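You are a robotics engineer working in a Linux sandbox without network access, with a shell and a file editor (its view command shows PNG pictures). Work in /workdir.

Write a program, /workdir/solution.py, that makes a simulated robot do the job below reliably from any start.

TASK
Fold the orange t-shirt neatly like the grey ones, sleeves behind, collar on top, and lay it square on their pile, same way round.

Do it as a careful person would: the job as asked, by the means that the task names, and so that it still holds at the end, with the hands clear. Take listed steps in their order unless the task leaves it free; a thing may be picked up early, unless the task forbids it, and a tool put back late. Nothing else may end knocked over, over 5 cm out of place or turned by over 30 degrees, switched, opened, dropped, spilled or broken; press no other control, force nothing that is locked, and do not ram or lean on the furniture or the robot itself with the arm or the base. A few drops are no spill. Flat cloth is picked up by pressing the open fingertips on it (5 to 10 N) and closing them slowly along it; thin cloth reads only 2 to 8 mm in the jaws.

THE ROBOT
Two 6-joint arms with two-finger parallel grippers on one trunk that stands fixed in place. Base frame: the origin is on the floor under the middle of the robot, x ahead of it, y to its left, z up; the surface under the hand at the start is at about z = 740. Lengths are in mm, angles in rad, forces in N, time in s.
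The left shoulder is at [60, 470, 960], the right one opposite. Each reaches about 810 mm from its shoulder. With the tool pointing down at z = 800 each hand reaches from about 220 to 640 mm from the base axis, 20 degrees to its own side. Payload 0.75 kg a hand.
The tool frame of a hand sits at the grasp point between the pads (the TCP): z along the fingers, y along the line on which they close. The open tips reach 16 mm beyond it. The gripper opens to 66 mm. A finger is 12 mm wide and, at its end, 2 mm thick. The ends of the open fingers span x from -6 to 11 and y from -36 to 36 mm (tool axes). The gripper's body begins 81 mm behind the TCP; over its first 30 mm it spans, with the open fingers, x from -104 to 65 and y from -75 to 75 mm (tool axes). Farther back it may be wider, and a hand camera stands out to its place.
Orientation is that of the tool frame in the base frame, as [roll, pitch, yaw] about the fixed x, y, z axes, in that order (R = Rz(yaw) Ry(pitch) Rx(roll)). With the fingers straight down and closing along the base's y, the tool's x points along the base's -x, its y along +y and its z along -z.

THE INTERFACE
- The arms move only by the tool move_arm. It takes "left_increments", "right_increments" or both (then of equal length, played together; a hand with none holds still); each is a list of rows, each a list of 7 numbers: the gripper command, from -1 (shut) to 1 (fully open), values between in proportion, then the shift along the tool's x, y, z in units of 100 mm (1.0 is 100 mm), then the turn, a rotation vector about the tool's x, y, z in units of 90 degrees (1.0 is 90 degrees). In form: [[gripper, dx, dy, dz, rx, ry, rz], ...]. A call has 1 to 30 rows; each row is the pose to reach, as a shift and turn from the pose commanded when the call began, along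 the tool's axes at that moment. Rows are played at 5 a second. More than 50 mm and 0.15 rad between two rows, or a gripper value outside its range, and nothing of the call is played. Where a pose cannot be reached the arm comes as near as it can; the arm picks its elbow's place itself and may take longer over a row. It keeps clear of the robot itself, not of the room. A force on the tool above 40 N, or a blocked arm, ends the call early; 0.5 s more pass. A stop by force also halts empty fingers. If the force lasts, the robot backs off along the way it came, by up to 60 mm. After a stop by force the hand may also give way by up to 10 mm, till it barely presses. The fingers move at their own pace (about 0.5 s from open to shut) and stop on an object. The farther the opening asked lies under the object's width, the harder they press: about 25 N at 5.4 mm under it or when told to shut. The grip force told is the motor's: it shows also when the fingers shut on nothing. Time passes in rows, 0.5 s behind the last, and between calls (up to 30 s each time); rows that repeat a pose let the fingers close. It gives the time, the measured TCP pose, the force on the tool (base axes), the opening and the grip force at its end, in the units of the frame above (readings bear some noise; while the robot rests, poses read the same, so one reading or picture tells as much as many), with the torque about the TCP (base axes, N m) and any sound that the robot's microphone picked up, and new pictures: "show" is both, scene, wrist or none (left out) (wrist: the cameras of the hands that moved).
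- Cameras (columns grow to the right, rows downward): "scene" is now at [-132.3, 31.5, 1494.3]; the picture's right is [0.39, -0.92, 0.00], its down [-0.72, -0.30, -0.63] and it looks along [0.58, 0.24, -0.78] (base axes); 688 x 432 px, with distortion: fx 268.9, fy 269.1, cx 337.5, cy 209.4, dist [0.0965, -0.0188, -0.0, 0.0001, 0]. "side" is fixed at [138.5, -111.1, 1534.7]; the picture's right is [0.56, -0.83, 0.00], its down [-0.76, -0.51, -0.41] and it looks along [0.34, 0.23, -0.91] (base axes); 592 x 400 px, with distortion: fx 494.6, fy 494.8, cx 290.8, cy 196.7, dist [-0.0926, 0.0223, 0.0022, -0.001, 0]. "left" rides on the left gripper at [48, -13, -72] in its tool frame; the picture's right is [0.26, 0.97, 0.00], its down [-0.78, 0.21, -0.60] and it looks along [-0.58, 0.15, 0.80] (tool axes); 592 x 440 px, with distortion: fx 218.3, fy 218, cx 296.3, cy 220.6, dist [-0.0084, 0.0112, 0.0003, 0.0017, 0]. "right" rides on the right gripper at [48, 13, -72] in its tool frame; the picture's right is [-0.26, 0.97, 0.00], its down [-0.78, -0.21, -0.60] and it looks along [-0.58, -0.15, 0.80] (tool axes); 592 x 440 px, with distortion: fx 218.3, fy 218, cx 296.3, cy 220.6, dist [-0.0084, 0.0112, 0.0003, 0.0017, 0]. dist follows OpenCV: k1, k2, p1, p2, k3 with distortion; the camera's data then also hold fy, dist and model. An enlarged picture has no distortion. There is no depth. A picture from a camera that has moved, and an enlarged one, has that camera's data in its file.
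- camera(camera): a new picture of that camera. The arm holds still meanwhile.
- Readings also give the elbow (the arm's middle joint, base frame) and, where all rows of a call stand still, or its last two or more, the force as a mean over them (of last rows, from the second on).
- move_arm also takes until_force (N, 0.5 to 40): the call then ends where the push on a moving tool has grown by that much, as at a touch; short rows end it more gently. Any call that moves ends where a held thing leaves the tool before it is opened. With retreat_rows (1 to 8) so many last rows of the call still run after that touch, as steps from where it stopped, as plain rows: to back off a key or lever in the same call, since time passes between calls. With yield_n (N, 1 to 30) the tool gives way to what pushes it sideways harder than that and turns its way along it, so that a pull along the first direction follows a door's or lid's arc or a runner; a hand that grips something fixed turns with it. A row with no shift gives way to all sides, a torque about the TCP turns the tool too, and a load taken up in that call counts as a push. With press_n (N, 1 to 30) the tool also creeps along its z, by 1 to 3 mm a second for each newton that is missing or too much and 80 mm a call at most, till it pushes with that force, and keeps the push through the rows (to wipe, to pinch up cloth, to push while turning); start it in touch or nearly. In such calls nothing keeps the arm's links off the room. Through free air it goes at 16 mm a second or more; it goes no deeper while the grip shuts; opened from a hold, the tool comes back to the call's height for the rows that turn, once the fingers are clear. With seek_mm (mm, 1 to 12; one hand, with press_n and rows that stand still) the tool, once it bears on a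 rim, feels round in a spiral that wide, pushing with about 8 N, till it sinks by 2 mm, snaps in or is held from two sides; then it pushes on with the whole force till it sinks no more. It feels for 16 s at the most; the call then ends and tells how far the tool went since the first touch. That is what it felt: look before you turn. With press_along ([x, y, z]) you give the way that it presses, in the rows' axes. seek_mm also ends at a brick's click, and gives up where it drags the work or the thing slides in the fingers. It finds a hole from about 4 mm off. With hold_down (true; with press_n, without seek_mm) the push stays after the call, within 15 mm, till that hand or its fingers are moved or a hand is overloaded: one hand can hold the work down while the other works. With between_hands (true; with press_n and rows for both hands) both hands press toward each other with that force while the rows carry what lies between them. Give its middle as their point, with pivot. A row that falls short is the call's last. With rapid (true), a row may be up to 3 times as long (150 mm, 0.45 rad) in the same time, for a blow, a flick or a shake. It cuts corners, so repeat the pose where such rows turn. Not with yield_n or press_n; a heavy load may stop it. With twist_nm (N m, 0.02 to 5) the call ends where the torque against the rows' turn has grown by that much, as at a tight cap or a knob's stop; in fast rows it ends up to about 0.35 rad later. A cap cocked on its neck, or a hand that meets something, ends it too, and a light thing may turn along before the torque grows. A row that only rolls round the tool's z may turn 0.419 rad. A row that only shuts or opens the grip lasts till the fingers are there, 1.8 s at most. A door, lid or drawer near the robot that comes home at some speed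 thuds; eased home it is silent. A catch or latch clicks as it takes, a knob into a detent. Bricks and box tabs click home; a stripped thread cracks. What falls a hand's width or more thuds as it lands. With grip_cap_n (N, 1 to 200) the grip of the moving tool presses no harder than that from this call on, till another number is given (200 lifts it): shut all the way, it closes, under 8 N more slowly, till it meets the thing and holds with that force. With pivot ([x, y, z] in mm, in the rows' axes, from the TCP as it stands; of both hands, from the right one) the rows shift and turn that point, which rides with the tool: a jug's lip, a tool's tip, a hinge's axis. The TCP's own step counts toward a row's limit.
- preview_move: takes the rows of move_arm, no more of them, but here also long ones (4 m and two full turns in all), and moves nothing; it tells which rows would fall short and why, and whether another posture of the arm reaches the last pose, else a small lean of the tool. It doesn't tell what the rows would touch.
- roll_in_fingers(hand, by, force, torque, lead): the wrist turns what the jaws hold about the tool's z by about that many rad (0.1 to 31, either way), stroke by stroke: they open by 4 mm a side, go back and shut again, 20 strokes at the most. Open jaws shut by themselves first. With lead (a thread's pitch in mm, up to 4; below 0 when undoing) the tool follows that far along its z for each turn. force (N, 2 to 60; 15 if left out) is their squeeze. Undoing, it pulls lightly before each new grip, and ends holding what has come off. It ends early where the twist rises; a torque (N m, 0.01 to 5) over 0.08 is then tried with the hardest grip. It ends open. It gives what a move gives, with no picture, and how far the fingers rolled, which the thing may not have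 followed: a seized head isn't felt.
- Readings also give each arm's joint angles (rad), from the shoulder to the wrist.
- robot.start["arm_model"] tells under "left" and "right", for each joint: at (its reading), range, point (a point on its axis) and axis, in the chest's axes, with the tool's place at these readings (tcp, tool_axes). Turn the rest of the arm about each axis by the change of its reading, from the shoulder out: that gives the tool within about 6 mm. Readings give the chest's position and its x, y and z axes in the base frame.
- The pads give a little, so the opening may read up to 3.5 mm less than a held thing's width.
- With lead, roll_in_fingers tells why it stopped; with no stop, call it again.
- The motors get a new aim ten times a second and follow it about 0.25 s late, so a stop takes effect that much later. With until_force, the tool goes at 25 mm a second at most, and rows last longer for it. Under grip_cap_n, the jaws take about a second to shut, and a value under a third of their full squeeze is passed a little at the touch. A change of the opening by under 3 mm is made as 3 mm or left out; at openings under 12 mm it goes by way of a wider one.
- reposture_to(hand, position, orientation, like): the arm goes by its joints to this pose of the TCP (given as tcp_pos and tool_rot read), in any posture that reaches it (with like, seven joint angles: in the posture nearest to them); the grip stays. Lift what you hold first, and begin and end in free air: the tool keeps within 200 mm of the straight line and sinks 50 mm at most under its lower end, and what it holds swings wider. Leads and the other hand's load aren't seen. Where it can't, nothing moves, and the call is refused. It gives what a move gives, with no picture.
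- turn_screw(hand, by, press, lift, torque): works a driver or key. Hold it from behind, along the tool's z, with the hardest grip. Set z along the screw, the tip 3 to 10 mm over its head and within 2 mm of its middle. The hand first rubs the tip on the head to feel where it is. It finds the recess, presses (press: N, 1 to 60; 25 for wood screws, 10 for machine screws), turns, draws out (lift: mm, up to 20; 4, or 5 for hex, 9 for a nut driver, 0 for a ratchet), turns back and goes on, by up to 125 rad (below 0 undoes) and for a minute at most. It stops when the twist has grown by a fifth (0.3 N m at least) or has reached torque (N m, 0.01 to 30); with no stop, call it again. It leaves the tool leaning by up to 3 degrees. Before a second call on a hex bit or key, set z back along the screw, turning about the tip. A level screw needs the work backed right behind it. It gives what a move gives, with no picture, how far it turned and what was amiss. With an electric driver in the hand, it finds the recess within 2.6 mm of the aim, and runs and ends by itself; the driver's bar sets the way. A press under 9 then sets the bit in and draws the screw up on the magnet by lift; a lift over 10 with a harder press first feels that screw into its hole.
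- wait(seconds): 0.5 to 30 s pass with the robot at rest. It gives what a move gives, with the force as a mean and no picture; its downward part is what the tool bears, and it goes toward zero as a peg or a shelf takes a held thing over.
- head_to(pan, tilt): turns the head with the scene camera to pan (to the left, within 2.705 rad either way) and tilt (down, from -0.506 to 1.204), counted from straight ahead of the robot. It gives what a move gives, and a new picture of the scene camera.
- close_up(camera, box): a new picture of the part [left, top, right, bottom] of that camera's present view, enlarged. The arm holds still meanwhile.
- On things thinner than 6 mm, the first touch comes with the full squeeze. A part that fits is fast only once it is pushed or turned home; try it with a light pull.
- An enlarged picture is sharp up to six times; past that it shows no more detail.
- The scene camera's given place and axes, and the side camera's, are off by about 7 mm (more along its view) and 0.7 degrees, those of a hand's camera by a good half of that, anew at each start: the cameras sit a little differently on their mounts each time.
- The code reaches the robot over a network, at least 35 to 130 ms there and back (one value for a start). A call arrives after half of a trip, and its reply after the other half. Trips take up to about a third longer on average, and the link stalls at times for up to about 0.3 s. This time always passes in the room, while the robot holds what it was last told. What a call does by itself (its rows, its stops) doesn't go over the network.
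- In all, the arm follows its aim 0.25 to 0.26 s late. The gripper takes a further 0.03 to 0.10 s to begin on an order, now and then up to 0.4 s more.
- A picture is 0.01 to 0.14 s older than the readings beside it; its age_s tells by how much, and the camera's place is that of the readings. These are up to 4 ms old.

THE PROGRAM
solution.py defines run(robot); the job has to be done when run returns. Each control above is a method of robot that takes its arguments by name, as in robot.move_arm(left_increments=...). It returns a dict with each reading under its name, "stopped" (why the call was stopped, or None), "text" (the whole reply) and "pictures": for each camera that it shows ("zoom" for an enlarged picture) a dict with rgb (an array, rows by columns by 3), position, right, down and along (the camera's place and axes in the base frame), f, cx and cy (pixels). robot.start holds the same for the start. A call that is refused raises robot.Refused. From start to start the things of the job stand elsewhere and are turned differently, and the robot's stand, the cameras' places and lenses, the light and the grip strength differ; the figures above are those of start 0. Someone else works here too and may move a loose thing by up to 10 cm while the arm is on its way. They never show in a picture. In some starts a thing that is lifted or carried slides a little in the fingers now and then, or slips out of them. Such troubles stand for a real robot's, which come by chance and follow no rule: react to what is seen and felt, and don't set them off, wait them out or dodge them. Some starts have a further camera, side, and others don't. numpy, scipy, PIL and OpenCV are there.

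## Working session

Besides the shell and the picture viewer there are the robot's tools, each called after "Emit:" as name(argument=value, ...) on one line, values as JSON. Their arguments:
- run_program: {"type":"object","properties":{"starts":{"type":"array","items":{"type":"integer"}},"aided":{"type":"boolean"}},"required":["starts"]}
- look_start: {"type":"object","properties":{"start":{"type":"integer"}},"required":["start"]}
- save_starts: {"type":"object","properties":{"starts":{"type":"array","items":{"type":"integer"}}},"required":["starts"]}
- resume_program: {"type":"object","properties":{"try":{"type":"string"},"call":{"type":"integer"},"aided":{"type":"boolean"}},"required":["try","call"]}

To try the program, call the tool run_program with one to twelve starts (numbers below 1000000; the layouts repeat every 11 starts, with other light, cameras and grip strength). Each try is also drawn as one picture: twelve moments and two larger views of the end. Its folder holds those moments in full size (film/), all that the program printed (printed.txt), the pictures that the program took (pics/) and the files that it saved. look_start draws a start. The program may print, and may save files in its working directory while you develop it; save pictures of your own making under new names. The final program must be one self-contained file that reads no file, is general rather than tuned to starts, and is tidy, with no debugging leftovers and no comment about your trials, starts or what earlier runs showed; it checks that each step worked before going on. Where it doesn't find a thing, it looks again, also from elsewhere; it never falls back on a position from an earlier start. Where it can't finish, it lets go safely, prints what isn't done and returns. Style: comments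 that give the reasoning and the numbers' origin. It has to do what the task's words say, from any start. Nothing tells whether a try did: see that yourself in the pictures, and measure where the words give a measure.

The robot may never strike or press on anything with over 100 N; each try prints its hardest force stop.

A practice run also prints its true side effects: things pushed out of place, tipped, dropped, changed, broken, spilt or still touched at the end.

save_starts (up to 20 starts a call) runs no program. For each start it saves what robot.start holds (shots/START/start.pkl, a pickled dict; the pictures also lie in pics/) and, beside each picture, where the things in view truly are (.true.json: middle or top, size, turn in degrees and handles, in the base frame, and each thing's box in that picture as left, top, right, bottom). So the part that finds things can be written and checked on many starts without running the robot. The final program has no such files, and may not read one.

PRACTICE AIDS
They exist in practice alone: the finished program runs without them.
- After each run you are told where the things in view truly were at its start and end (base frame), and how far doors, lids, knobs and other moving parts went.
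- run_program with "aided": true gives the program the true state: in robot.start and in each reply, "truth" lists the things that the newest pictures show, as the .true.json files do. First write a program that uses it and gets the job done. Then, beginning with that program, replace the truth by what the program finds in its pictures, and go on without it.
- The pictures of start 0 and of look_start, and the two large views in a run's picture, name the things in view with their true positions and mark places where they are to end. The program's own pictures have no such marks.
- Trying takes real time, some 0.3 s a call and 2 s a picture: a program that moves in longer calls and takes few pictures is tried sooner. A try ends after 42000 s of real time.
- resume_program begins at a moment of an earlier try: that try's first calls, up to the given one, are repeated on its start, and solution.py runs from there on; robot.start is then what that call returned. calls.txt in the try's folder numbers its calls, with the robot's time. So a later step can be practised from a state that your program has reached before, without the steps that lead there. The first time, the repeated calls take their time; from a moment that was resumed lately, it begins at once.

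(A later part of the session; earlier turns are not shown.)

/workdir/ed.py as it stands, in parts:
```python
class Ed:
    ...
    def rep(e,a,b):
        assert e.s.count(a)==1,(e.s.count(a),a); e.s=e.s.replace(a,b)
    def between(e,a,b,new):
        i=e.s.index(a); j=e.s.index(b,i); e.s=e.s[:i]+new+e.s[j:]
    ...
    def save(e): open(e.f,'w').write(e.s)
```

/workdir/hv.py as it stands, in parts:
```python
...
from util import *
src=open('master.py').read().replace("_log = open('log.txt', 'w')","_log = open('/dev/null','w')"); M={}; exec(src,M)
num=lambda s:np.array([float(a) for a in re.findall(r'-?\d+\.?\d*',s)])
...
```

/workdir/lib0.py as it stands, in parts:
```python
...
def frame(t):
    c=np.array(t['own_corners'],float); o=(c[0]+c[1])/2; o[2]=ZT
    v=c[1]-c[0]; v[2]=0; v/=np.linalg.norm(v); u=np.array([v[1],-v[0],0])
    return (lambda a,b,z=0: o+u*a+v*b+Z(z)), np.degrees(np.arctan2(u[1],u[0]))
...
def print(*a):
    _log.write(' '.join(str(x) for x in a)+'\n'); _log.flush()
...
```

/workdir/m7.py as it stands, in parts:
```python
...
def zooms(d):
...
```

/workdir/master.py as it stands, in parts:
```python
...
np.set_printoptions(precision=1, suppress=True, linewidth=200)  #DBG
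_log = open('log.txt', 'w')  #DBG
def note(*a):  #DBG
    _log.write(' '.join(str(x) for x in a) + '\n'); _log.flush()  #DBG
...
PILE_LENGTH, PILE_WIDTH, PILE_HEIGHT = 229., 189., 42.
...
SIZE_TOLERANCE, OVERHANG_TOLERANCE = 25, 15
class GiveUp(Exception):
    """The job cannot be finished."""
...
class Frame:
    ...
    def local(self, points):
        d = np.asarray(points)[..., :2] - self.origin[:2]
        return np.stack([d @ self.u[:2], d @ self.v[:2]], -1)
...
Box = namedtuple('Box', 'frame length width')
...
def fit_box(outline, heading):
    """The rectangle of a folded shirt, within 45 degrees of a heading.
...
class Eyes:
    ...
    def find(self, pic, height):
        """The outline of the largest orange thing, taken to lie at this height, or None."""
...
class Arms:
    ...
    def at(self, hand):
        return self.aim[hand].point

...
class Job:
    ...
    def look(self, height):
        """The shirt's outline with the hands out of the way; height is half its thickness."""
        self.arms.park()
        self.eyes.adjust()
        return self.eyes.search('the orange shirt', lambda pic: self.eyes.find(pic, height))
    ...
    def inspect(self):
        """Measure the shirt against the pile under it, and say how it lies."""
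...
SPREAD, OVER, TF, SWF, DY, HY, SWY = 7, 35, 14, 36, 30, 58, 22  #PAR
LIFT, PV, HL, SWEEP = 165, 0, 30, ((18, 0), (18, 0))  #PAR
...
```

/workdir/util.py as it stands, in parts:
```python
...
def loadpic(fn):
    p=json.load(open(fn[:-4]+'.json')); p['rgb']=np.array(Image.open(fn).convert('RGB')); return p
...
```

```bash
cd /workdir && sed -n 800,1300p master.py
```

```text
    def corner(self, near, out):
        """A corner of the pattern, moved out or in to where the cloth really ends."""
        beside = self.eyes.outline - near[:2]
        beside = beside[np.linalg.norm(beside, axis=1) < 45]
        return near + out * ((beside @ out[:2]).max() + 2) if len(beside) else near

    def fold_side(self, side):
        """One hand takes the hem corner and one the cuff; both carry them over the fold line."""
        arms, shirt = self.arms, self.shirt
        cuff, hem = ('left', 'right')[::side]
        corners = {hem: HEM_CORNER, cuff: CUFF_CORNER}
        # The jaws close along each corner's diagonal, which the arms can reach by leaning.
        yaw = {hem: side * 50, cuff: -side * 19}
        depth = {hem: 37, cuff: 36}  # of a corner; a smaller tuft pulls out or stays crumpled
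        grips = {}
        for hand in SIDE:
            heading = shirt.heading + yaw[hand]
            out = unit(heading + side * 90)
            edge = self.corner(shirt(corners[hand][0], side * corners[hand][1]), out)
            turn = in_reach(hand, [edge, edge - 45 * out], pointing(heading), heading, spare=10)
            grips[hand] = Grip(edge, out, turn, depth[hand])
        held = self.hands.pinch(grips)

        # First drag the shirt toward the held side. That pulls it taut, and brings the ends of
        # both arcs to the middle of the table, where both hands reach.
        drift = np.mean([offset for _, offset in held.values()], 0)
        goal = Frame(np.array([281, side * 48, 0]) - drift, side * 6)
        # The fold line is half the pile's width from the middle, less the roll of the fold at the
        # hem and plus what the sleeve pulls in. Each corner is let go just over the layers under
        # it, and its finger is drawn out inward. The hem hand leans inward to lay its corner flat.
        fold = {hem: PILE_WIDTH / 2 - 3.5, cuff: PILE_WIDTH / 2 + 2.5}
        height = {hem: 24, cuff: 17 if side == self.first else 23}
        sweep, lean = {hem: 14, cuff: 24}, {hem: 45, cuff: 0}
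        drag, arc = {}, {}
        for hand, (point, offset) in held.items():
            u, v = shirt.local(point)
            radius = side * v - fold[hand]
            toward = side * 80 if hand == hem else None
            start = goal(u, v, 18) + offset
            end = goal(u, v - side * (2 * radius + sweep[hand]), height[hand]) + offset
            heading = goal.heading + yaw[hand]
            first = in_reach(hand, start, pointing(heading), toward)
            last = in_reach(hand, end, pointing(heading, lean[hand], side * 80), toward)
            drag[hand], arc[hand] = [Way(start, first)], []
            # An arc of 0.8 of the full height keeps the flap slack, so the body is not lifted.
            for k in range(1, 13):
                angle = np.pi * k / 12
                z = 18 + (height[hand] - 18) * k / 12 + 0.8 * radius * np.sin(angle)
                point = goal(u, v - side * radius * (1 - np.cos(angle)), z) + offset
                arc[hand].append(Way(point, blend(first, last, k / 10)))
        self.shirt = goal
        self.hands.carry(drag, step=18)
        self.hands.carry(arc, step=35, or_back=True)
        inward = -side * goal.v
        # The cuff's last leg points toward the hem, the way that the sleeve runs.
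        arms.release({hem: [inward * sweep[hem] / 2] * 2,
                      cuff: [inward * sweep[cuff], (inward - goal.u) * 22]})

    # Step 3: the turn

    def is_turned(self):
        self.strip = fit_box(self.look(6), self.shirt.heading)
        note('strip', self.strip)  #DBG
        frame = self.strip.frame
        collar = frame(self.strip.length / 2, 0)
        # Within these bounds both hands reach the shoulders, and the deck is clear of them.
        return abs(abs(frame.heading) - 180) < 33 and 255 < collar[0] < 350 and abs(collar[1]) < 100

    def turn_strip(self):
        """Press on both ends of the strip and walk them round each other."""
        arms, strip = self.arms, self.strip.frame
        way = -self.first  # the hand that folded the last sleeve draws the collar end toward itself
        # 5 degrees short of a half turn, and off the middle: the hem hand's reach ends there.
        goal = Frame((497, -way * 44), way * 175)
        angle = goal.heading - strip.heading
        legs = int(np.ceil(abs(angle) / 30))
        # One hand presses on both sleeves. The other presses on the flap that leads in the turn,
        # so that the table cannot strip it open.
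        places = {hand: (130, 0) if side == way else (-110, -way * 50)
                  for hand, side in SIDE.items()}

        def lying(share):
            # The sideways move is timed so that the swinging ends keep off the pile.
            late = np.clip(2.5 * share - (1.5 if way < 0 else 0.2), 0, 1) if legs > 2 else share
            origin = strip.origin + (goal.origin - strip.origin) * [share, late, 0]
            return Frame(origin, strip.heading + angle * share)

        def pose(hand, share):
            frame, (u, v) = lying(share), places[hand]
            point = frame(u + np.sign(u) * 3 * min(1, 6 * share), v)  # 3 outward keep it taut
            # The tips turn with the cloth, else they would wind it up.
            yaw = bearing(hand, strip.origin) + angle * (share - 0.5)
            turn = pointing(yaw, 15, bearing(hand, frame.origin))
            return point, in_reach(hand, point - up(8), turn, spare=8)

        force = 9
        self.hands.press_on({hand: Spot(*pose(hand, 0), 0) for hand in SIDE}, force, thick=12)
        for leg in range(legs):
            ways = {}
            for hand in SIDE:
                point, turn = pose(hand, leg / legs)
                trimmed = arms.at(hand) - point - up(lowest(turn, 0))
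                poses = [pose(hand, (leg + k / 4) / legs) for k in range(1, 5)]
                ways[hand] = [Way(point + trimmed + up(lowest(turn, 0)), turn)
                              for point, turn in poses] + [Way(rows=2)]
            self.shirt = lying((leg + 1) / legs)
            arms.move(ways, step=22)
            if leg < legs - 1:
                arms.trim(SIDE, force, rounds=2)  # the arms sag differently in each posture
        arms.rise(SIDE)

    # Step 4: in half

    def is_halved(self):
        self.packet = fit_box(self.look(12), 0)
        note('packet', self.packet)  #DBG
        if self.packet.length > (SHIRT_LENGTH + PILE_LENGTH) / 2:
            return False
        # Twice the task's tolerance, since the outline of a thick packet is a rough measure.
        wrong = max(abs(self.packet.length - PILE_LENGTH), abs(self.packet.width - PILE_WIDTH))
        if wrong > 2 * SIZE_TOLERANCE:
            raise GiveUp('the folded shirt is not of the size of the grey ones')
        return True

    def fold_over(self):
        """Lift the strip by its shoulders, and lay them down on its hem."""
        arms, eyes, hands = self.arms, self.eyes, self.hands
        outline = eyes.find(eyes.pic, 6)
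        box = fit_box(outline, 0)
        if box.length < SHIRT_LENGTH - 60 or box.width > PILE_WIDTH + 2 * SIZE_TOLERANCE:
            raise GiveUp('the shirt no longer lies as a strip')
        # The strip's axis runs through the middles of the two ends that are to meet.
        at, inset = box.frame.local(outline), np.arange(40, 110, 8)
        shoulders = np.median(spans(at, 1, inset - box.length / 2), axis=0)
        skirt = np.median(spans(at, 1, box.length / 2 - inset), axis=0)
        between = box.length - 2 * inset.mean()
        heading = box.frame.heading + np.degrees((skirt.mean() - shoulders.mean()) / between)
        middle = box.frame(-between / 2, shoulders.mean())
        strip = Frame(middle - inset.mean() * unit(heading), heading)  # from the collar to the hem
        note('axis', strip, round(np.ptp(shoulders)), round(np.ptp(skirt)))  #DBG

        # 19 inside the edges and 42 deep, a pinch takes in the folded sleeve too. Both hands lean
        # by 28 with their bodies outward, and keep 136 apart at least, so that their cameras clear.
        half = np.clip(np.ptp(shoulders) / 2 - 19, 68, 84)

        def hand_turn(hand, tilt):
            yaw = strip.heading - SIDE[hand] * 90
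            return tilted(pointing(yaw, 28, yaw), tilt, strip.heading + 180)

        grips = {}
        for hand, side in SIDE.items():
            edge = strip(12, side * half)  # the shoulder lies 12 behind the collar's points
            turn = in_reach(hand, edge, hand_turn(hand, -5), heading - side * 90, spare=10)
            grips[hand] = Grip(edge, -strip.u, turn, 42)
        held = {hand: (*strip.local(point), offset)
                for hand, (point, offset) in hands.pinch(grips, thick=8).items()}
        grasp = np.mean([u for u, _, _ in held.values()])

        def both(*stations):
            """Stations are (along, height, tilt, over); over goes from -1 to 1 as the end flips.

            The hands move apart a little, or the collar would sag and pucker between them.
            """
            return {hand: [Way(strip(along - (u - grasp) * over,
                                     v + SIDE[hand] * SPREAD * (2 + over) / 3, height) + offset,
                               hand_turn(hand, tilt))
                           for along, height, tilt, over in stations] + [Way()]
                    for hand, (u, v, offset) in held.items()}

        # Lifting draws the strip nearer, so that the fold ends where both hands reach. They go as
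        # far back as the deck allows, and as high as half the shirt is long.
        back = (240 + 0.6 * half * abs(strip.u[1]) - strip.origin[0]) / strip.u[0]
        hands.carry(both((grasp - 12, 55, -5, -1), ((grasp + back) / 2 - 10, (55 + LIFT) / 2, 0, -1),
                         (back, LIFT, 0, -1)), step=22, or_back=True)

        # Aim anew at the hem as it lies now, by those of its edges that the hands do not hide.
        def skirt_in_view(pic):
            if eyes.find(pic, 6) is None:
                return None
            u, v = strip.local(eyes.free_edges()).T
            end = u[(abs(v) < 55) & (u > back + 220)]
            if len(end) < 12:
                return None
            hem = np.median(end)
            sides = v[(abs(v) > 55) & (u < hem - inset.min()) & (u > hem - inset.max() - 40)]
            off = sides - np.sign(sides) * np.ptp(skirt) / 2
            note('lifted', strip); note('   hem', round(hem), len(end), 'sides', [(int((sides * s > 0).sum()), np.round(np.median(off[sides * s > 0])) if (sides * s > 0).any() else 0) for s in (-1, 1)], 'grasp', round(grasp))  #DBG
            return hem, np.clip(np.median(off), -25, 25) if len(off) >= 12 else 0

        hem, aside = eyes.search('the hem', skirt_in_view)
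        heading = strip.heading + np.degrees(np.arctan2(aside, hem - inset.mean() - back))
        strip = Frame(strip(back, 0) - back * unit(heading), heading)

        # Come down, then roll the fold ahead at a height of 80: low enough to keep the sleeves in,
        # high enough not to rub the lower half. The collar ends a little beyond the hem, because
        # the upper half slips back when the packet is drawn onto the pile.
        stop = hem - grasp + OVER
        hands.carry(both((back + 5, 110, 0, 0), (back + 51, 80, 0, 0), (stop - 45, 80, TF / 2, 1),
                         (stop, HL, TF, 1)), step=24)
        self.debug('pulled')  #DBG
        arms.release({hand: [strip.u * a - up(b) for a, b in SWEEP] for hand in SIDE}, opening=26)

    # Step 5: behind the pile

    def is_behind_pile(self):
        eyes = self.eyes

        def pile_beside_shirt(pic):
            return None if eyes.find(pic, 12) is None else fit_pile(eyes.corrected(pic))

        self.arms.park()
        self.pile = eyes.search('the pile, or the shirt beside it,', pile_beside_shirt)
        self.hands.pile, self.packet = self.pile, fit_box(eyes.outline, 0)
        u, v = self.pile.local(self.packet.frame.origin)
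        note('shifted', self.packet, 'pile', self.pile, round(u), round(v))  #DBG
        # A finger has to fit between them. The long pull brings the packet into line by itself.
        return (PILE_LENGTH + 35 < u < PILE_LENGTH + 120 and abs(v) < 40
                and abs(self.packet.frame.heading - self.pile.heading) < 25)

    def shift(self):
        """Press the open fingertips on the packet's middle and slide it, turning it on the way."""
        arms, packet, pile = self.arms, self.packet.frame, self.pile
        behind, beside = PILE_LENGTH + 61, PILE_WIDTH + 26
        u, v = pile.local(packet.origin)
        path = [pile(behind, 0)]
        if v < -beside and u < behind - 30:  # the straight way would brush the pile's corner
            path.insert(0, pile(behind - 15, -beside))
        yaw = bearing('left', (packet.origin + path[0]) / 2)
        turn = in_reach('left', [packet.origin] + path, pointing(yaw), yaw, spare=12)
        force = 5
        self.hands.press_on({'left': Spot(packet.origin, turn, WIDE_OPEN)}, force, thick=16)
        touched = packet.local(arms.measured('left')[0])
        for k, point in enumerate(path, 1):
            angle = (pile.heading - packet.heading) * k / len(path)
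            travel = flat(Frame(point, packet.heading + angle)(*touched) - arms.measured('left')[0])
            arms.move({'left': [Way(arms.at('left') + travel, spin(angle) * turn), Way(rows=2)]},
                      step=14)
            if k < len(path):
                arms.trim(['left'], force, rounds=2)
        arms.rise(['left'])

    # Step 6: onto the pile

    def is_on_pile(self):
        if self.pile is None:
            return False
        self.packet = fit_box(self.look(PILE_HEIGHT + 12), 0)
        note('placed', self.packet, self.pile.local(self.packet.frame.origin), self.packet.frame.heading - self.pile.heading)  #DBG
        return np.abs(self.pile.local(self.packet.frame.origin)).max() < SIZE_TOLERANCE + 10

    def put_on_pile(self):
        # After a slip the packet may lie partly on the pile. Sliding it back under pressure would
        # drag the grey shirts along, so it is taken again where it is.
        if self.pile:
            u, v = self.pile.local(self.packet.frame.origin)
            if u < PILE_LENGTH - 15 and abs(v) < PILE_WIDTH / 2:
                return self.draw_onto(PILE_HEIGHT)
        self.until('bring the shirt behind the pile', self.is_behind_pile, self.shift)
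        return self.draw_onto(0)

    def draw_onto(self, level):
        """Pinch the middle of the fold, which lies at this level, and draw it over the pile."""
        frame, pile = self.packet.frame, self.pile
        # A small tuft makes small creases. The hand's camera faces away from the table's edge.
        grip = Grip(frame(-self.packet.length / 2, PV, level), -frame.u,
                    pointing(frame.heading - 90, 10, frame.heading), DY)
        point, offset = self.hands.pinch({'left': grip}, force=7, thick=18, only=frame.u,
                                         ease=4)['left']
        u, v = frame.local(point)
        note('   pinched at', u + self.packet.length / 2, v)  #DBG

        def way(along, height, tilt):
            # The stretched arm trails about 5 to the right of its aim.
            return Way(pile(along, v + 5, PILE_HEIGHT + height) + offset,
                       pointing(pile.heading - 90, tilt, pile.heading))

        # The corners hang some 40 under the pinch and the arm sags, so at 58 they just clear the
        # pile's rim. The way then comes down in a quarter ellipse. It ends 19 beyond the pinched
        # point's place, since the tuft unrolls by that much under the pull.
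        rim, high, end = PILE_LENGTH / 2 - 10, HY, u - 19
        path = [Way(point + offset - 15 * pile.u + up(55))]
        if level:
            rim = pile.local(point)[0] - 15
        else:
            path += [way(rim + 45, high, 15), way(rim, high, 15)]
        self.hands.carry({'left': path}, step=15)
        path = [way(rim + (end - rim) * share, height, 15 - 20 * share) for share, height in PROFILE]
        if STAGED:  #DBG
            for w in path[:-1]: self.hands.carry({'left': [w]}, step=15); self.debug('stage')  #DBG
            path = path[-1:]  #DBG
        self.hands.carry({'left': path}, step=15)
        self.arms.release({'left': [-pile.u * SWY]}, opening=32)

    # Step 7: smooth

    def smooth(self):
        """Set the fingertips lightly on the shirt and spread them: in the middle, then each side.

        The creases fan out from the pinch. The two fingers push opposite ways, so they pull the
        creases open without shifting the shirt or the pile.
        """
        arms, pile = self.arms, self.pile
        middle = Frame(self.packet.frame(0, -3), pile.heading)  # seen aslant, it seems farther left
        turn = pointing(pile.heading)
        # (along, across, spread, travel, height): six layers are about 20 thick, so at 9 the touch
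        # is light. At the sides the inner finger stays, and the outer one goes only as far as a
        # crease has slack, else it would roll the shirt's edge outward.
        for u, v, spread, travel, height in STROKES:
            if v < 0: self.look(54); note('centred', self.packet)  #DBG
            start = middle(u, v, PILE_HEIGHT + height)
            arms.move({'left': [Way(start + up(70), turn, WIDE_OPEN - spread),
                                Way(start + up(15), rows=2), Way(start, rows=2), Way(rows=2)]})
            if arms.push('left') > 7:
                arms.trim(['left'], 4, rounds=2)
            end = arms.at('left') + travel * middle.v
            arms.move({'left': [Way(end, None, WIDE_OPEN, 5), Way(), Way(end + up(70), rows=3)]})

    def inspect(self):
        """Measure the shirt against the pile under it, and say how it lies."""
        box = fit_box(self.look(PILE_HEIGHT + 12), 0)
        note('final', box, self.pile.local(box.frame.origin), box.frame.heading - self.pile.heading)  #DBG
        # Seen aslant, the shirt's flank adds about 10 to its width, on the left.
        corners = self.pile.local([box.frame(u * box.length / 2, v)
                                   for u in (-1, 1) for v in (-box.width / 2, box.width / 2 - 10)])
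        beyond = np.abs(corners) - [PILE_LENGTH / 2, PILE_WIDTH / 2]
        measure = (f'{box.length:.0f} x {box.width - 10:.0f} mm, turned by '
                   f'{box.frame.heading - self.pile.heading:.0f} degrees, its corners from '
                   f'{beyond.min():.0f} to {beyond.max():.0f} mm beyond the edges of the pile')
        if beyond.max() > OVERHANG_TOLERANCE or beyond.min() < -SIZE_TOLERANCE:
            raise GiveUp(f'the folded shirt is on the pile, but not square on it: {measure}')
        print(f'Done. The folded shirt lies on the pile: {measure}.')


SPREAD, OVER, TF, SWF, DY, HY, SWY = 7, 35, 14, 36, 30, 58, 22  #PAR
LIFT, PV, HL, SWEEP = 165, 0, 30, ((18, 0), (18, 0))  #PAR
PROFILE = ((0.2, 66), (0.4, 86), (0.6, 96), (0.78, 78), (0.92, 46), (1, 18))  #PAR
STAGED = 0  #DBG
STROKES = ((-60, 0, 40, 0, 6), (-20, 0, 40, 0, 6), (-10, -37, 20, -10, 9), (-10, 37, 20, 10, 9))  #PAR
VARS = {}  #DBG
RES = {}  #DBG
def run(robot):
    _v = VARS.get(robot.start['pictures'].get('scene', {}).get('f'), RES.get('v', {})); globals().update(_v); note(_v)  #DBG
    job = Job(robot)
    if robot.start['t'] > 20:  #DBG
        eyes = job.eyes; eyes.orange = RES['orange']; eyes.aside = np.array(RES['aside']); x, y, h, scale = RES['shirt']  #DBG
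        eyes.along = (np.array(eyes.whole['position']) - Frame((x, y), h)(225 * scale, 0)) * (1 / scale - 1)  #DBG
        job.arms.aim = dict(PARKED); exec(RES['from']); return  #DBG
    try:
        job.do()
    except (GiveUp, Interrupted, robot.Refused) as reason:
        print(f'Not done: {reason}.')
        note('GIVEUP', reason)  #DBG
        try:
            job.arms.let_go()
            job.arms.park()
        except (Interrupted, robot.Refused) as trouble:
            print(f'The hands could not be taken clear: {trouble}.')
    job.debug('end', ['side'])  #DBG
```

```bash
cd /workdir && cat ed.py && cat fin.py && cat m7.py && cat util.py && ls runs | tail -30
```

```text
class Ed:
    def __init__(e,f): e.f=f; e.s=open(f).read()
    def rep(e,a,b):
        assert e.s.count(a)==1,(e.s.count(a),a); e.s=e.s.replace(a,b)
    def between(e,a,b,new):
        i=e.s.index(a); j=e.s.index(b,i); e.s=e.s[:i]+new+e.s[j:]
    def defs(e,**k):
        import re
        i=e.s.index('DEF = dict('); j=e.s.index('VARS =',i); d=eval(e.s[i+6:j]); d.update(k)
        e.s=e.s[:i]+'DEF = dict('+', '.join(f'{a}={b!r}' for a,b in d.items())+')\n'+e.s[j:]
    def save(e): open(e.f,'w').write(e.s)
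"""true end measures of the orange shirt in the top grey's frame"""
import sys,re,glob,numpy as np
for d in sorted(glob.glob(f'runs/{sys.argv[1]}_start*'),key=lambda d:int(d.split('start')[1])):
    L=open(d+'/log.txt').read().split('ZOOM')
    T=[[eval(l[l.index('{'):]) for l in b.split('\n') if l.startswith('TRUTH')] for b in L]
    G=[t for b in T for t in b if 'own_corners' not in t]
    g=max(G[-2:],key=lambda t:t['centre'][2]); o=[t for b in T for t in b if 'own_corners' in t][-1]
    a=np.radians(g['yaw']+90); R=np.array([[np.cos(a),np.sin(a)],[-np.sin(a),np.cos(a)]])
    loc=lambda p:((np.array(p)[...,:2]-g['centre'][:2])@R.T).round().astype(int)
    c=loc(o['corners']); c=c[np.lexsort((c[:,1]>0,c[:,0]>0))]
    print(d.split('start')[1],c.tolist(),'neck',loc(o['neck']).tolist(),'top',round(o['top_z']-782),L[0].split('\n')[0][:70])
"""m7.py RUN starts|all pat:k:z,.. hx,hy cols out [width]: zooms centred on the frame named in the matching log line (or the last one before it)"""
import sys,re
from util import *
def zooms(d):
    L=sorted(glob.glob(d+'/pics/*_zoom.png')); i=-1; out=[]; c=(450,0)
    for l in open(d+'/log.txt'):
        if l.startswith('ZOOM'): i+=1; continue
        if l.startswith('TRUTH'): continue
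        m=re.search(r'F\((-?\d+),(-?\d+),(-?[\d.]+)\)',l)
        if m:
            x,y,h=map(float,m.groups()); k=225 if l.startswith('shirt') else 150 if l.startswith(('axis','laid')) else 0
            c=(x+k*np.cos(np.radians(h)),y+k*np.sin(np.radians(h)))
        if i>=0: out.append((l,L[min(i,len(L)-1)],c))
    return out
if __name__=='__main__':
    run=sys.argv[1]; h=[int(a) for a in sys.argv[4].split(',')]; hx,hy=h[0],h[-1]; cols=int(sys.argv[5]); ims=[]
    s=(int(sys.argv[7]) if len(sys.argv)>7 else 1800)/cols/(2*hy)
    starts=sys.argv[2].split(',') if sys.argv[2]!='all' else sorted([d.split('start')[1] for d in glob.glob(f'runs/{run}_start*')],key=int)
    for r in starts:
        Zs=zooms(f'runs/{run}_start{r}')
        for q in sys.argv[3].split(','):
            pat,k,z=q.split(':'); F=[(f,c) for l,f,c in Zs if re.match(pat,l)]
            try:
                f,(x,y)=F[int(k)]
                a=topdown(loadpic(f),z=float(z),x0=x-hx,x1=x+hx,y0=y-hy,y1=y+hy,s=s,grid=False)
                a=np.clip(a.astype(float)*215/np.percentile(a,97),0,255).astype(np.uint8)
            except IndexError: a=np.zeros((int(2*hx*s),int(2*hy*s),3),np.uint8)
            ims.append(lab(a,r+' '+pat))
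    mont(ims,cols,sys.argv[6])
import pickle, json, numpy as np, cv2
from PIL import Image
def load(i): return pickle.load(open(f'/workdir/shots/{i}/start.pkl','rb'))
def truth(i): return json.load(open(f'/workdir/shots/{i}/pics/000_scene.true.json'))['things']
def mont(ims,cols,fn,w=None):
    if w: ims=[cv2.resize(a,(w,int(a.shape[0]*w/a.shape[1])),interpolation=cv2.INTER_AREA if w<a.shape[1] else cv2.INTER_CUBIC) for a in ims]
    H=max(a.shape[0] for a in ims); W=max(a.shape[1] for a in ims)
    rows=(len(ims)+cols-1)//cols
    o=np.zeros((H*rows,W*cols,3),np.uint8)
    for k,a in enumerate(ims):
        o[k//cols*H:k//cols*H+a.shape[0],k%cols*W:k%cols*W+a.shape[1]]=a
    Image.fromarray(o).save(fn)
def project(p,P):
    P=np.asarray(P,float); d=P-np.asarray(p['position'])
    z=d@np.asarray(p['along']); x=d@np.asarray(p['right'])/z; y=d@np.asarray(p['down'])/z
    if p.get('dist') is not None:
        k1,k2,p1,p2,k3=p['dist']; r2=x*x+y*y; k=1+k1*r2+k2*r2*r2+k3*r2**3
        x,y=x*k+2*p1*x*y+p2*(r2+2*x*x), y*k+p1*(r2+2*y*y)+2*p2*x*y
    return np.stack([p['f']*x+p['cx'],p.get('fy',p['f'])*y+p['cy']],-1),z
def topdown(p,z=742,x0=100,x1=800,y0=-400,y1=650,s=1.0,grid=True):
    xs=np.arange(x1,x0,-1/s); ys=np.arange(y1,y0,-1/s)
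    X,Y=np.meshgrid(xs,ys,indexing='ij')
    uv,d=project(p,np.stack([X,Y,np.full_like(X,z)],-1))
    uv[d<=0]=-10
    o=cv2.remap(p['rgb'],uv[...,0].astype(np.float32),uv[...,1].astype(np.float32),cv2.INTER_CUBIC)
    if grid:
        for x in range(int(np.ceil(x0/100))*100,int(x1),100):
            r=int((x1-x)*s); o[min(r,o.shape[0]-1),::4]=(0,255,255); cv2.putText(o,str(x),(2,r-2),0,0.4,(0,0,255),1)
        for y in range(int(np.ceil(y0/100))*100,int(y1),100):
            c=int((y1-y)*s); o[::4,min(c,o.shape[1]-1)]=(0,255,255); cv2.putText(o,str(y),(c+2,12),0,0.4,(0,0,255),1)
    return o
def loadpic(fn):
    p=json.load(open(fn[:-4]+'.json')); p['rgb']=np.array(Image.open(fn).convert('RGB')); return p
import glob
def pics(run,cam): return sorted(glob.glob(f'/workdir/runs/{run}/pics/*_{cam}.png'))
def lab(a,t):
    a=np.ascontiguousarray(a); cv2.putText(a,t,(4,a.shape[0]-6),0,0.6,(255,255,255),3); cv2.putText(a,t,(4,a.shape[0]-6),0,0.6,(0,0,160),1); return a
032_start199
032_start200
032_start201
032_start202
032_start203
032_start204
032_start205
033_start198
034_start206
034_start207
034_start208
034_start209
034_start210
034_start211
034_start212
034_start213
034_start214
034_start215
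034_start216
034_start220
035_start215
036_start215
037_start215
038_start215
039_start215
040_start209
041_start209
042_start209
043_start209
044_start209
```

```bash
cd /workdir && cat > insp.py <<'E'
import sys,re,glob,numpy as np
from util import *
import m7
src=open('master.py').read().replace("open('log.txt', 'w')","open('/dev/null','w')")
M={}; exec(src,M)
for d in sorted(glob.glob(f'runs/{sys.argv[1]}_start*'),key=lambda d:int(d.split('start')[1])):
    Z=m7.zooms(d); f=[f for l,f,c in Z if l.startswith('final')][-1]
    log=open(d+'/log.txt').read()
    e=M['Eyes'].__new__(M['Eyes']); e.along=np.zeros(3); e.aside=np.zeros(3)
    e.orange=float(re.findall(r'colours \S+ \S+ (\S+)',log)[-1])
    o=e.find(loadpic(f),54); b=M['fit_box'](o,0); at=b.frame.local(o)
    print(d.split('start')[1],b,'out: near %.0f far %.0f right %.0f left %.0f'%(-at[:,0].min()-b.length/2,at[:,0].max()-b.length/2,-at[:,1].min()-b.width/2,at[:,1].max()-b.width/2), re.findall(r'final.*',log)[-1][:70], '|', open(d+'/printed.txt').read().strip()[-110:])
E
python3 insp.py 034; python3 fin.py 034
```

```text
206 F(355,380,5.0) 222x210 out: near 2 far 4 right 2 left 33 final F(336,371,5.0) 219x207 [-2.5  6.2] 1.4203762951427095 | ies on the pile: 219 x 197 mm, turned by 1 degrees, its corners from -10 to 8 mm beyond the edges of the pile.
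207 F(362,459,2.0) 217x197 out: near 1 far 8 right 2 left 5 final F(358,450,1.5) 214x195 [-3.1 -6.2] -1.9304048524374804 | s on the pile: 214 x 185 mm, turned by -2 degrees, its corners from -17 to 13 mm beyond the edges of the pile.
208 F(339,359,-9.0) 212x187 out: near 5 far 2 right 3 left 38 final F(340,372,-9.0) 215x190 [ 4.8 -0.5] -9.89706715644457 | square on it: 215 x 180 mm, turned by -10 degrees, its corners from -30 to 18 mm beyond the edges of the pile.
209 F(355,420,5.5) 221x206 out: near 1 far 6 right 3 left 2 final F(360,403,6.0) 223x208 [ 3.  -8.5] 2.870288049164046 | t square on it: 223 x 198 mm, turned by 3 degrees, its corners from -15 to 23 mm beyond the edges of the pile.
210 F(365,474,6.5) 221x202 out: near 2 far 4 right 2 left 13 final F(351,472,6.5) 223x204 [-3.5 12.3] 4.328496095600915 | t square on it: 223 x 194 mm, turned by 4 degrees, its corners from -14 to 18 mm beyond the edges of the pile.
211 F(356,359,5.5) 218x198 out: near 2 far 2 right 2 left 3 final F(357,356,5.5) 218x198 [-0.5  3.3] 3.1849152350861973 | ies on the pile: 218 x 188 mm, turned by 3 degrees, its corners from -11 to 7 mm beyond the edges of the pile.
212 F(326,426,-3.0) 215x183 out: near 4 far 6 right 3 left 34 final F(328,429,-3.0) 217x184 [-3.9  3.4] -3.0962217285125226 | es on the pile: 217 x 174 mm, turned by -3 degrees, its corners from -15 to 2 mm beyond the edges of the pile.
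213 F(367,441,4.5) 228x202 out: near 2 far 4 right 3 left 18 final F(363,422,4.5) 229x203 [-6.1  3.1] 2.29742449576874 | es on the pile: 229 x 193 mm, turned by 2 degrees, its corners from -10 to 10 mm beyond the edges of the pile.
214 F(336,446,2.5) 224x208 out: near 4 far 7 right 2 left 26 final F(340,426,2.5) 222x206 [-2.5 11.7] 4.856555327592995 | t square on it: 222 x 196 mm, turned by 5 degrees, its corners from -15 to 19 mm beyond the edges of the pile.
215 F(359,486,-0.5) 183x185 out: near 1 far 3 right 13 left 8 final F(353,482,-0.5) 183x184 [-22.6   6.6] -1.6968830370831172 | t square on it: 183 x 174 mm, turned by -2 degrees, its corners from -48 to 2 mm beyond the edges of the pile.
216 F(344,402,0.5) 222x202 out: near 1 far 6 right 4 left 25 final F(353,394,0.5) 223x203 [ 9.5 13.7] -1.6540887738479988 | s on the pile: 223 x 193 mm, turned by -2 degrees, its corners from -15 to 14 mm beyond the edges of the pile.
220 F(358,414,5.0) 215x199 out: near 1 far 5 right 2 left 36 final F(359,418,5.0) 218x205 [0.7 4.9] 2.216711329550799 | ies on the pile: 218 x 195 mm, turned by 2 degrees, its corners from -10 to 7 mm beyond the edges of the pile.
206 [[-112, -87], [-117, 87], [84, -101], [86, 102]] neck [95, -2] top 36 {}
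207 [[-113, -96], [-105, 85], [84, -99], [89, 88]] neck [87, -13] top 39 {}
208 [[-113, -77], [-89, 88], [78, -100], [106, 64]] neck [96, -20] top 37 {}
209 [[-107, -95], [-103, 80], [98, -96], [88, 86]] neck [101, -4] top 34 {}
210 [[-103, -90], [-120, 90], [104, -81], [87, 113]] neck [99, 13] top 31 {}
211 [[-99, -101], [-111, 88], [96, -94], [86, 100]] neck [98, -6] top 34 {}
212 [[-120, -78], [-108, 88], [76, -99], [88, 79]] neck [84, -9] top 34 {}
213 [[-118, -86], [-122, 81], [86, -88], [75, 100]] neck [89, 9] top 38 {}
214 [[-106, -93], [-116, 87], [93, -80], [75, 111]] neck [90, 8] top 35 {}
215 [[-26, -70], [-9, 91], [170, -82], [170, 93]] neck [164, 3] top 34 {}
216 [[-92, -79], [-95, 101], [96, -84], [102, 108]] neck [105, 19] top 38 {}
220 [[-99, -92], [-113, 73], [104, -81], [85, 104]] neck [97, 13] top 35 {}
```

```bash
cd /workdir && cp master.py master_034.py && python3 - <<'E'
from ed import Ed
e=Ed('master.py')
e.between('    def inspect(self):','\n\nSPREAD, OVER', '''    def inspect(self):
        """Measure the shirt against the pile under it, and say how it lies."""
        outline = self.look(PILE_HEIGHT + 12)
        frame, length, width = fit_box(outline, 0)
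        note('final', Box(frame, length, width), self.pile.local(frame.origin), frame.heading - self.pile.heading)  #DBG
        # The left side is seen against the room, which has orange things of its own, and the slant
        # view adds about 10 to the width there.
        u, v = frame.local(outline).T
        sticks_out = max(np.abs(u).max() - length / 2, -v.min() - width / 2)
        corners = self.pile.local([frame(end * length / 2, side)
                                   for end in (-1, 1) for side in (-width / 2, width / 2 - 10)])
        off = np.abs(np.abs(corners) - [PILE_LENGTH / 2, PILE_WIDTH / 2]).max()
        size = np.array([length, width - 10])
        measure = (f'{size[0]:.0f} x {size[1]:.0f} mm, turned by '
                   f'{frame.heading - self.pile.heading:.0f} degrees, within {off:.0f} mm of the '
                   f'edges of the pile, {sticks_out:.0f} mm sticking out')
        if (max(off, *abs(size - [PILE_LENGTH, PILE_WIDTH])) > SIZE_TOLERANCE
                or sticks_out > OVERHANG_TOLERANCE):
            raise GiveUp(f'the folded shirt is on the pile, but not neatly: {measure}')
        print(f'Done. The folded shirt lies on the pile: {measure}.')
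''')
e.rep("LIFT, PV, HL, SWEEP = 165, 0, 30, ((18, 0), (18, 0))","LIFT, PV, HL, SWEEP = 165, 0, 30, ((18, 4), (18, 8), (14, 6))")
e.save()
E
python3 fake7.py master 194,198 2>&1 | tail -8; cp master.py solution.py
```

```text
Done. The folded shirt lies on the pile: 226 x 184 mm, turned by 2 degrees, within 8 mm of the edges of the pile, 0 mm sticking out.
194 188 ['   hem 448 123 sides [(47, np.float64(-0.0)), (47, np.float64(-0.0))] grasp 54']
Done. The folded shirt lies on the pile: 226 x 184 mm, turned by 2 degrees, within 8 mm of the edges of the pile, 0 mm sticking out.
198 187 ['   hem 448 123 sides [(47, np.float64(0.0)), (47, np.float64(0.0))] grasp 54']
```

Emit:
run_program(starts=[221,222,223,224,225,226,227,228,229,230,231,232], aided=true)

```text
start 221: the program ran to its end; ended at 216 s after 117 calls; force stops 0; side effects: none; picture: runs/045_start221/film.png
truly, at the start (base frame, mm): orange t-shirt middle [436.0, 63.0, 742.0], its own corners (two of the hem, then the upper outer ends) [[223.0, -126.0, 742.0], [189.0, 205.0, 742.0], [525.0, 325.0, 743.0], [576.0, -177.0, 743.0]], the middle of its top edge [638.0, 83.0, 742.0], 100% lying open; folded grey t-shirt middle [364.0, 462.0, 771.0], turned -87.0 degrees; folded grey t-shirt middle [375.0, 467.0, 750.0], turned -90.0 degrees
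truly, at the end (base frame, mm): orange t-shirt middle [349.0, 462.0, 793.0], its own corners (two of the hem, then the upper outer ends) [[422.0, 493.0, 790.0], [435.0, 441.0, 792.0], [385.0, 490.0, 793.0], [389.0, 421.0, 796.0]], the middle of its top edge [457.0, 465.0, 783.0], 27% lying open; folded grey t-shirt middle [364.0, 462.0, 771.0], turned -87.0 degrees; folded grey t-shirt middle [375.0, 467.0, 750.0], turned -90.0 degrees
Done. The folded shirt lies on the pile: 219 x 186 mm, turned by -0 degrees, within 11 mm of the edges of the pile, 5 mm sticking out.

start 222: the program ran to its end; ended at 192 s after 115 calls; force stops 0; side effects: none; picture: runs/045_start222/film.png
truly, at the start (base frame, mm): orange t-shirt middle [445.0, -40.0, 742.0], its own corners (two of the hem, then the upper outer ends) [[223.0, -219.0, 742.0], [205.0, 114.0, 742.0], [546.0, 219.0, 743.0], [574.0, -285.0, 743.0]], the middle of its top edge [648.0, -28.0, 742.0], 100% lying open; folded grey t-shirt middle [362.0, 358.0, 771.0], turned -88.0 degrees; folded grey t-shirt middle [373.0, 363.0, 750.0], turned -90.0 degrees
truly, at the end (base frame, mm): orange t-shirt middle [342.0, 361.0, 793.0], its own corners (two of the hem, then the upper outer ends) [[434.0, 403.0, 791.0], [426.0, 332.0, 790.0], [390.0, 393.0, 789.0], [293.0, 429.0, 793.0]], the middle of its top edge [452.0, 370.0, 783.0], 27% lying open; folded grey t-shirt middle [362.0, 358.0, 771.0], turned -88.0 degrees; folded grey t-shirt middle [373.0, 363.0, 750.0], turned -90.0 degrees
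Done. The folded shirt lies on the pile: 224 x 185 mm, turned by 2 degrees, within 12 mm of the edges of the pile, 3 mm sticking out.

start 223: the program ran to its end; ended at 197 s after 115 calls; force stops 0; side effects: none; picture: runs/045_start223/film.png
truly, at the start (base frame, mm): orange t-shirt middle [428.0, 32.0, 742.0], its own corners (two of the hem, then the upper outer ends) [[190.0, -125.0, 742.0], [204.0, 208.0, 742.0], [554.0, 279.0, 743.0], [532.0, -225.0, 743.0]], the middle of its top edge [631.0, 23.0, 742.0], 100% lying open; folded grey t-shirt middle [332.0, 424.0, 771.0], turned -89.0 degrees; folded grey t-shirt middle [342.0, 427.0, 750.0], turned -92.0 degrees
truly, at the end (base frame, mm): orange t-shirt middle [321.0, 428.0, 794.0], its own corners (two of the hem, then the upper outer ends) [[393.0, 471.0, 790.0], [399.0, 417.0, 791.0], [318.0, 332.0, 801.0], [368.0, 405.0, 793.0]], the middle of its top edge [431.0, 443.0, 783.0], 28% lying open; folded grey t-shirt middle [332.0, 424.0, 771.0], turned -89.0 degrees; folded grey t-shirt middle [342.0, 427.0, 750.0], turned -92.0 degrees
Done. The folded shirt lies on the pile: 225 x 188 mm, turned by 3 degrees, within 16 mm of the edges of the pile, 7 mm sticking out.

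start 224: the program ran to its end; ended at 196 s after 117 calls; force stops 0; side effects: none; picture: runs/045_start224/film.png
truly, at the start (base frame, mm): orange t-shirt middle [418.0, 38.0, 742.0], its own corners (two of the hem, then the upper outer ends) [[190.0, -133.0, 742.0], [183.0, 200.0, 742.0], [528.0, 293.0, 743.0], [538.0, -212.0, 743.0]], the middle of its top edge [621.0, 42.0, 742.0], 100% lying open; folded grey t-shirt middle [373.0, 429.0, 771.0], turned -87.0 degrees; folded grey t-shirt middle [384.0, 435.0, 750.0], turned -90.0 degrees
truly, at the end (base frame, mm): orange t-shirt middle [351.0, 420.0, 793.0], its own corners (two of the hem, then the upper outer ends) [[452.0, 470.0, 791.0], [450.0, 404.0, 791.0], [394.0, 463.0, 789.0], [377.0, 371.0, 795.0]], the middle of its top edge [448.0, 420.0, 789.0], 28% lying open; folded grey t-shirt middle [373.0, 429.0, 771.0], turned -87.0 degrees; folded grey t-shirt middle [384.0, 435.0, 750.0], turned -90.0 degrees
Done. The folded shirt lies on the pile: 215 x 188 mm, turned by -2 degrees, within 24 mm of the edges of the pile, 5 mm sticking out.

start 225: the program ran to its end; ended at 199 s after 118 calls; force stops 0; side effects: none; picture: runs/045_start225/film.png
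truly, at the start (base frame, mm): orange t-shirt middle [428.0, 31.0, 742.0], its own corners (two of the hem, then the upper outer ends) [[187.0, -121.0, 742.0], [207.0, 211.0, 742.0], [558.0, 275.0, 743.0], [527.0, -228.0, 743.0]], the middle of its top edge [631.0, 18.0, 742.0], 100% lying open; folded grey t-shirt middle [336.0, 409.0, 771.0], turned -91.0 degrees; folded grey t-shirt middle [346.0, 411.0, 750.0], turned -94.0 degrees
truly, at the end (base frame, mm): orange t-shirt middle [324.0, 412.0, 793.0], its own corners (two of the hem, then the upper outer ends) [[408.0, 482.0, 791.0], [417.0, 378.0, 792.0], [340.0, 446.0, 787.0], [363.0, 384.0, 801.0]], the middle of its top edge [432.0, 409.0, 783.0], 29% lying open; folded grey t-shirt middle [336.0, 409.0, 771.0], turned -91.0 degrees; folded grey t-shirt middle [346.0, 411.0, 750.0], turned -94.0 degrees
Done. The folded shirt lies on the pile: 220 x 186 mm, turned by 6 degrees, within 18 mm of the edges of the pile, 9 mm sticking out.

start 226: the program ran to its end; ended at 218 s after 117 calls; force stops 0; side effects: none; picture: runs/045_start226/film.png
truly, at the start (base frame, mm): orange t-shirt middle [444.0, 75.0, 742.0], its own corners (two of the hem, then the upper outer ends) [[204.0, -80.0, 742.0], [221.0, 253.0, 742.0], [572.0, 321.0, 743.0], [546.0, -183.0, 743.0]], the middle of its top edge [647.0, 64.0, 742.0], 100% lying open; folded grey t-shirt middle [385.0, 475.0, 771.0], turned -89.0 degrees; folded grey t-shirt middle [395.0, 479.0, 750.0], turned -91.0 degrees
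truly, at the end (base frame, mm): orange t-shirt middle [358.0, 468.0, 793.0], its own corners (two of the hem, then the upper outer ends) [[443.0, 497.0, 797.0], [442.0, 450.0, 795.0], [345.0, 406.0, 792.0], [388.0, 426.0, 799.0]], the middle of its top edge [467.0, 483.0, 785.0], 27% lying open; folded grey t-shirt middle [385.0, 475.0, 771.0], turned -89.0 degrees; folded grey t-shirt middle [395.0, 479.0, 750.0], turned -91.0 degrees
Done. The folded shirt lies on the pile: 235 x 185 mm, turned by 4 degrees, within 22 mm of the edges of the pile, 9 mm sticking out.

start 227: the program ran to its end; ended at 235 s after 136 calls; force stops 0; side effects: none; picture: runs/045_start227/film.png
truly, at the start (base frame, mm): orange t-shirt middle [418.0, -24.0, 742.0], its own corners (two of the hem, then the upper outer ends) [[184.0, -187.0, 742.0], [189.0, 146.0, 742.0], [537.0, 226.0, 743.0], [529.0, -278.0, 743.0]], the middle of its top edge [621.0, -27.0, 742.0], 100% lying open; folded grey t-shirt middle [342.0, 379.0, 771.0], turned -87.0 degrees; folded grey t-shirt middle [353.0, 384.0, 750.0], turned -90.0 degrees
truly, at the end (base frame, mm): orange t-shirt middle [335.0, 376.0, 795.0], its own corners (two of the hem, then the upper outer ends) [[426.0, 436.0, 800.0], [415.0, 310.0, 799.0], [371.0, 406.0, 791.0], [349.0, 356.0, 786.0]], the middle of its top edge [440.0, 394.0, 784.0], 27% lying open; folded grey t-shirt middle [342.0, 379.0, 771.0], turned -87.0 degrees; folded grey t-shirt middle [353.0, 384.0, 750.0], turned -90.0 degrees
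Done. The folded shirt lies on the pile: 217 x 185 mm, turned by -2 degrees, within 19 mm of the edges of the pile, 4 mm sticking out.

start 228: the program ran to its end; ended at 268 s after 154 calls; force stops 0; side effects: none; picture: runs/045_start228/film.png
truly, at the start (base frame, mm): orange t-shirt middle [455.0, -37.0, 742.0], its own corners (two of the hem, then the upper outer ends) [[222.0, -202.0, 742.0], [225.0, 131.0, 742.0], [572.0, 214.0, 743.0], [568.0, -290.0, 743.0]], the middle of its top edge [658.0, -38.0, 742.0], 100% lying open; folded grey t-shirt middle [345.0, 372.0, 771.0], turned -86.0 degrees; folded grey t-shirt middle [357.0, 378.0, 750.0], turned -89.0 degrees
truly, at the end (base frame, mm): orange t-shirt middle [334.0, 365.0, 793.0], its own corners (two of the hem, then the upper outer ends) [[419.0, 398.0, 792.0], [430.0, 327.0, 791.0], [358.0, 413.0, 796.0], [361.0, 353.0, 786.0]], the middle of its top edge [440.0, 358.0, 788.0], 27% lying open; folded grey t-shirt middle [345.0, 372.0, 771.0], turned -86.0 degrees; folded grey t-shirt middle [357.0, 378.0, 750.0], turned -89.0 degrees
While trying to fold a side in: the cloth does not come up in the fingers.
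Done. The folded shirt lies on the pile: 217 x 196 mm, turned by -5 degrees, within 17 mm of the edges of the pile, 7 mm sticking out.

start 229: the program ran to its end; ended at 215 s after 117 calls; force stops 0; side effects: none; picture: runs/045_start229/film.png
truly, at the start (base frame, mm): orange t-shirt middle [486.0, 80.0, 742.0], its own corners (two of the hem, then the upper outer ends) [[262.0, -96.0, 742.0], [248.0, 236.0, 742.0], [590.0, 337.0, 743.0], [612.0, -167.0, 743.0]], the middle of its top edge [689.0, 89.0, 742.0], 100% lying open; folded grey t-shirt middle [361.0, 460.0, 771.0], turned -86.0 degrees; folded grey t-shirt middle [374.0, 466.0, 750.0], turned -89.0 degrees
truly, at the end (base frame, mm): orange t-shirt middle [351.0, 457.0, 793.0], its own corners (two of the hem, then the upper outer ends) [[439.0, 491.0, 795.0], [434.0, 447.0, 791.0], [391.0, 508.0, 791.0], [373.0, 405.0, 794.0]], the middle of its top edge [458.0, 449.0, 783.0], 27% lying open; folded grey t-shirt middle [362.0, 459.0, 771.0], turned -86.0 degrees; folded grey t-shirt middle [374.0, 466.0, 750.0], turned -89.0 degrees
Not done: the folded shirt is on the pile, but not neatly: 222 x 173 mm, turned by -7 degrees, within 28 mm of the edges of the pile, 9 mm sticking out.

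start 230: the program ran to its end; ended at 211 s after 126 calls; force stops 0; side effects: none; picture: runs/045_start230/film.png
truly, at the start (base frame, mm): orange t-shirt middle [440.0, -12.0, 742.0], its own corners (two of the hem, then the upper outer ends) [[205.0, -174.0, 742.0], [212.0, 159.0, 742.0], [560.0, 238.0, 743.0], [550.0, -267.0, 743.0]], the middle of its top edge [643.0, -16.0, 742.0], 100% lying open; folded grey t-shirt middle [335.0, 375.0, 771.0], turned -89.0 degrees; folded grey t-shirt middle [345.0, 379.0, 750.0], turned -91.0 degrees
truly, at the end (base frame, mm): orange t-shirt middle [326.0, 365.0, 795.0], its own corners (two of the hem, then the upper outer ends) [[414.0, 371.0, 794.0], [402.0, 355.0, 790.0], [374.0, 413.0, 800.0], [316.0, 375.0, 791.0]], the middle of its top edge [429.0, 352.0, 785.0], 25% lying open; folded grey t-shirt middle [335.0, 375.0, 771.0], turned -89.0 degrees; folded grey t-shirt middle [345.0, 379.0, 750.0], turned -91.0 degrees
Not done: the folded shirt is on the pile, but not neatly: 219 x 169 mm, turned by -6 degrees, within 33 mm of the edges of the pile, 6 mm sticking out.

start 231: the program ran to its end; ended at 209 s after 124 calls; force stops 0; side effects: none; picture: runs/045_start231/film.png
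truly, at the start (base frame, mm): orange t-shirt middle [443.0, 36.0, 742.0], its own corners (two of the hem, then the upper outer ends) [[205.0, -121.0, 742.0], [218.0, 211.0, 742.0], [568.0, 283.0, 743.0], [548.0, -221.0, 743.0]], the middle of its top edge [646.0, 28.0, 742.0], 100% lying open; folded grey t-shirt middle [369.0, 414.0, 771.0], turned -87.0 degrees; folded grey t-shirt middle [380.0, 419.0, 750.0], turned -90.0 degrees
truly, at the end (base frame, mm): orange t-shirt middle [355.0, 430.0, 792.0], its own corners (two of the hem, then the upper outer ends) [[437.0, 474.0, 792.0], [428.0, 400.0, 794.0], [405.0, 451.0, 786.0], [400.0, 398.0, 802.0]], the middle of its top edge [462.0, 450.0, 783.0], 29% lying open; folded grey t-shirt middle [369.0, 414.0, 771.0], turned -87.0 degrees; folded grey t-shirt middle [380.0, 419.0, 750.0], turned -90.0 degrees
Done. The folded shirt lies on the pile: 231 x 190 mm, turned by 4 degrees, within 22 mm of the edges of the pile, 7 mm sticking out.

start 232: the program ran to its end; ended at 218 s after 124 calls; force stops 0; side effects: none; picture: runs/045_start232/film.png
truly, at the start (base frame, mm): orange t-shirt middle [436.0, 63.0, 742.0], its own corners (two of the hem, then the upper outer ends) [[223.0, -126.0, 742.0], [189.0, 205.0, 742.0], [525.0, 325.0, 743.0], [576.0, -177.0, 743.0]], the middle of its top edge [638.0, 83.0, 742.0], 100% lying open; folded grey t-shirt middle [364.0, 461.0, 771.0], turned -87.0 degrees; folded grey t-shirt middle [375.0, 467.0, 750.0], turned -90.0 degrees
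truly, at the end (base frame, mm): orange t-shirt middle [337.0, 447.0, 793.0], its own corners (two of the hem, then the upper outer ends) [[423.0, 475.0, 790.0], [434.0, 425.0, 794.0], [352.0, 497.0, 791.0], [359.0, 419.0, 800.0]], the middle of its top edge [443.0, 431.0, 794.0], 26% lying open; folded grey t-shirt middle [364.0, 461.0, 771.0], turned -87.0 degrees; folded grey t-shirt middle [375.0, 467.0, 750.0], turned -90.0 degrees
Not done: the folded shirt is on the pile, but not neatly: 221 x 183 mm, turned by -3 degrees, within 26 mm of the edges of the pile, 8 mm sticking out.
```

```bash
cd /workdir && python3 fin.py 045 && python3 m7.py 045 all 'final:-1:800' 150,140 4 tmp/a.png 1750 && grep -l -E "MISSED|INTERRUPTED" runs/045*/log.txt; grep -E "MISSED|INTERRUPTED" runs/045*/log.txt
```

```text
221 [[-115, -87], [-112, 94], [84, -101], [86, 95]] neck [93, -2] top 30 {}
222 [[-109, -85], [-119, 83], [82, -90], [87, 93]] neck [90, 9] top 42 {}
223 [[-107, -84], [-113, 82], [104, -75], [77, 122]] neck [99, 17] top 35 {}
224 [[-124, -85], [-113, 86], [82, -95], [87, 93]] neck [74, -13] top 33 {}
225 [[-89, -93], [-118, 89], [104, -78], [75, 111]] neck [96, 2] top 37 {}
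226 [[-121, -95], [-131, 75], [93, -71], [62, 96]] neck [82, 7] top 34 {}
227 [[-105, -87], [-94, 82], [95, -94], [91, 96]] neck [99, 10] top 40 {}
228 [[-118, -88], [-101, 86], [83, -108], [97, 79]] neck [94, -21] top 32 {}
229 [[-111, -75], [-100, 96], [87, -102], [90, 86]] neck [95, -17] top 37 {}
230 [[-116, -81], [-99, 76], [82, -99], [101, 68]] neck [94, -25] top 37 {}
231 [[-107, -81], [-114, 105], [94, -70], [80, 126]] neck [95, 31] top 39 {}
232 [[-127, -97], [-118, 86], [72, -102], [78, 69]] neck [77, -34] top 32 {}
runs/045_start227/log.txt
runs/045_start228/log.txt
runs/045_start227/log.txt:MISSED ['left']
runs/045_start228/log.txt:MISSED ['right']
runs/045_start228/log.txt:MISSED ['right']
runs/045_start228/log.txt:MISSED ['right']
runs/045_start228/log.txt:INTERRUPTED fold a side in the cloth does not come up in the fingers
```

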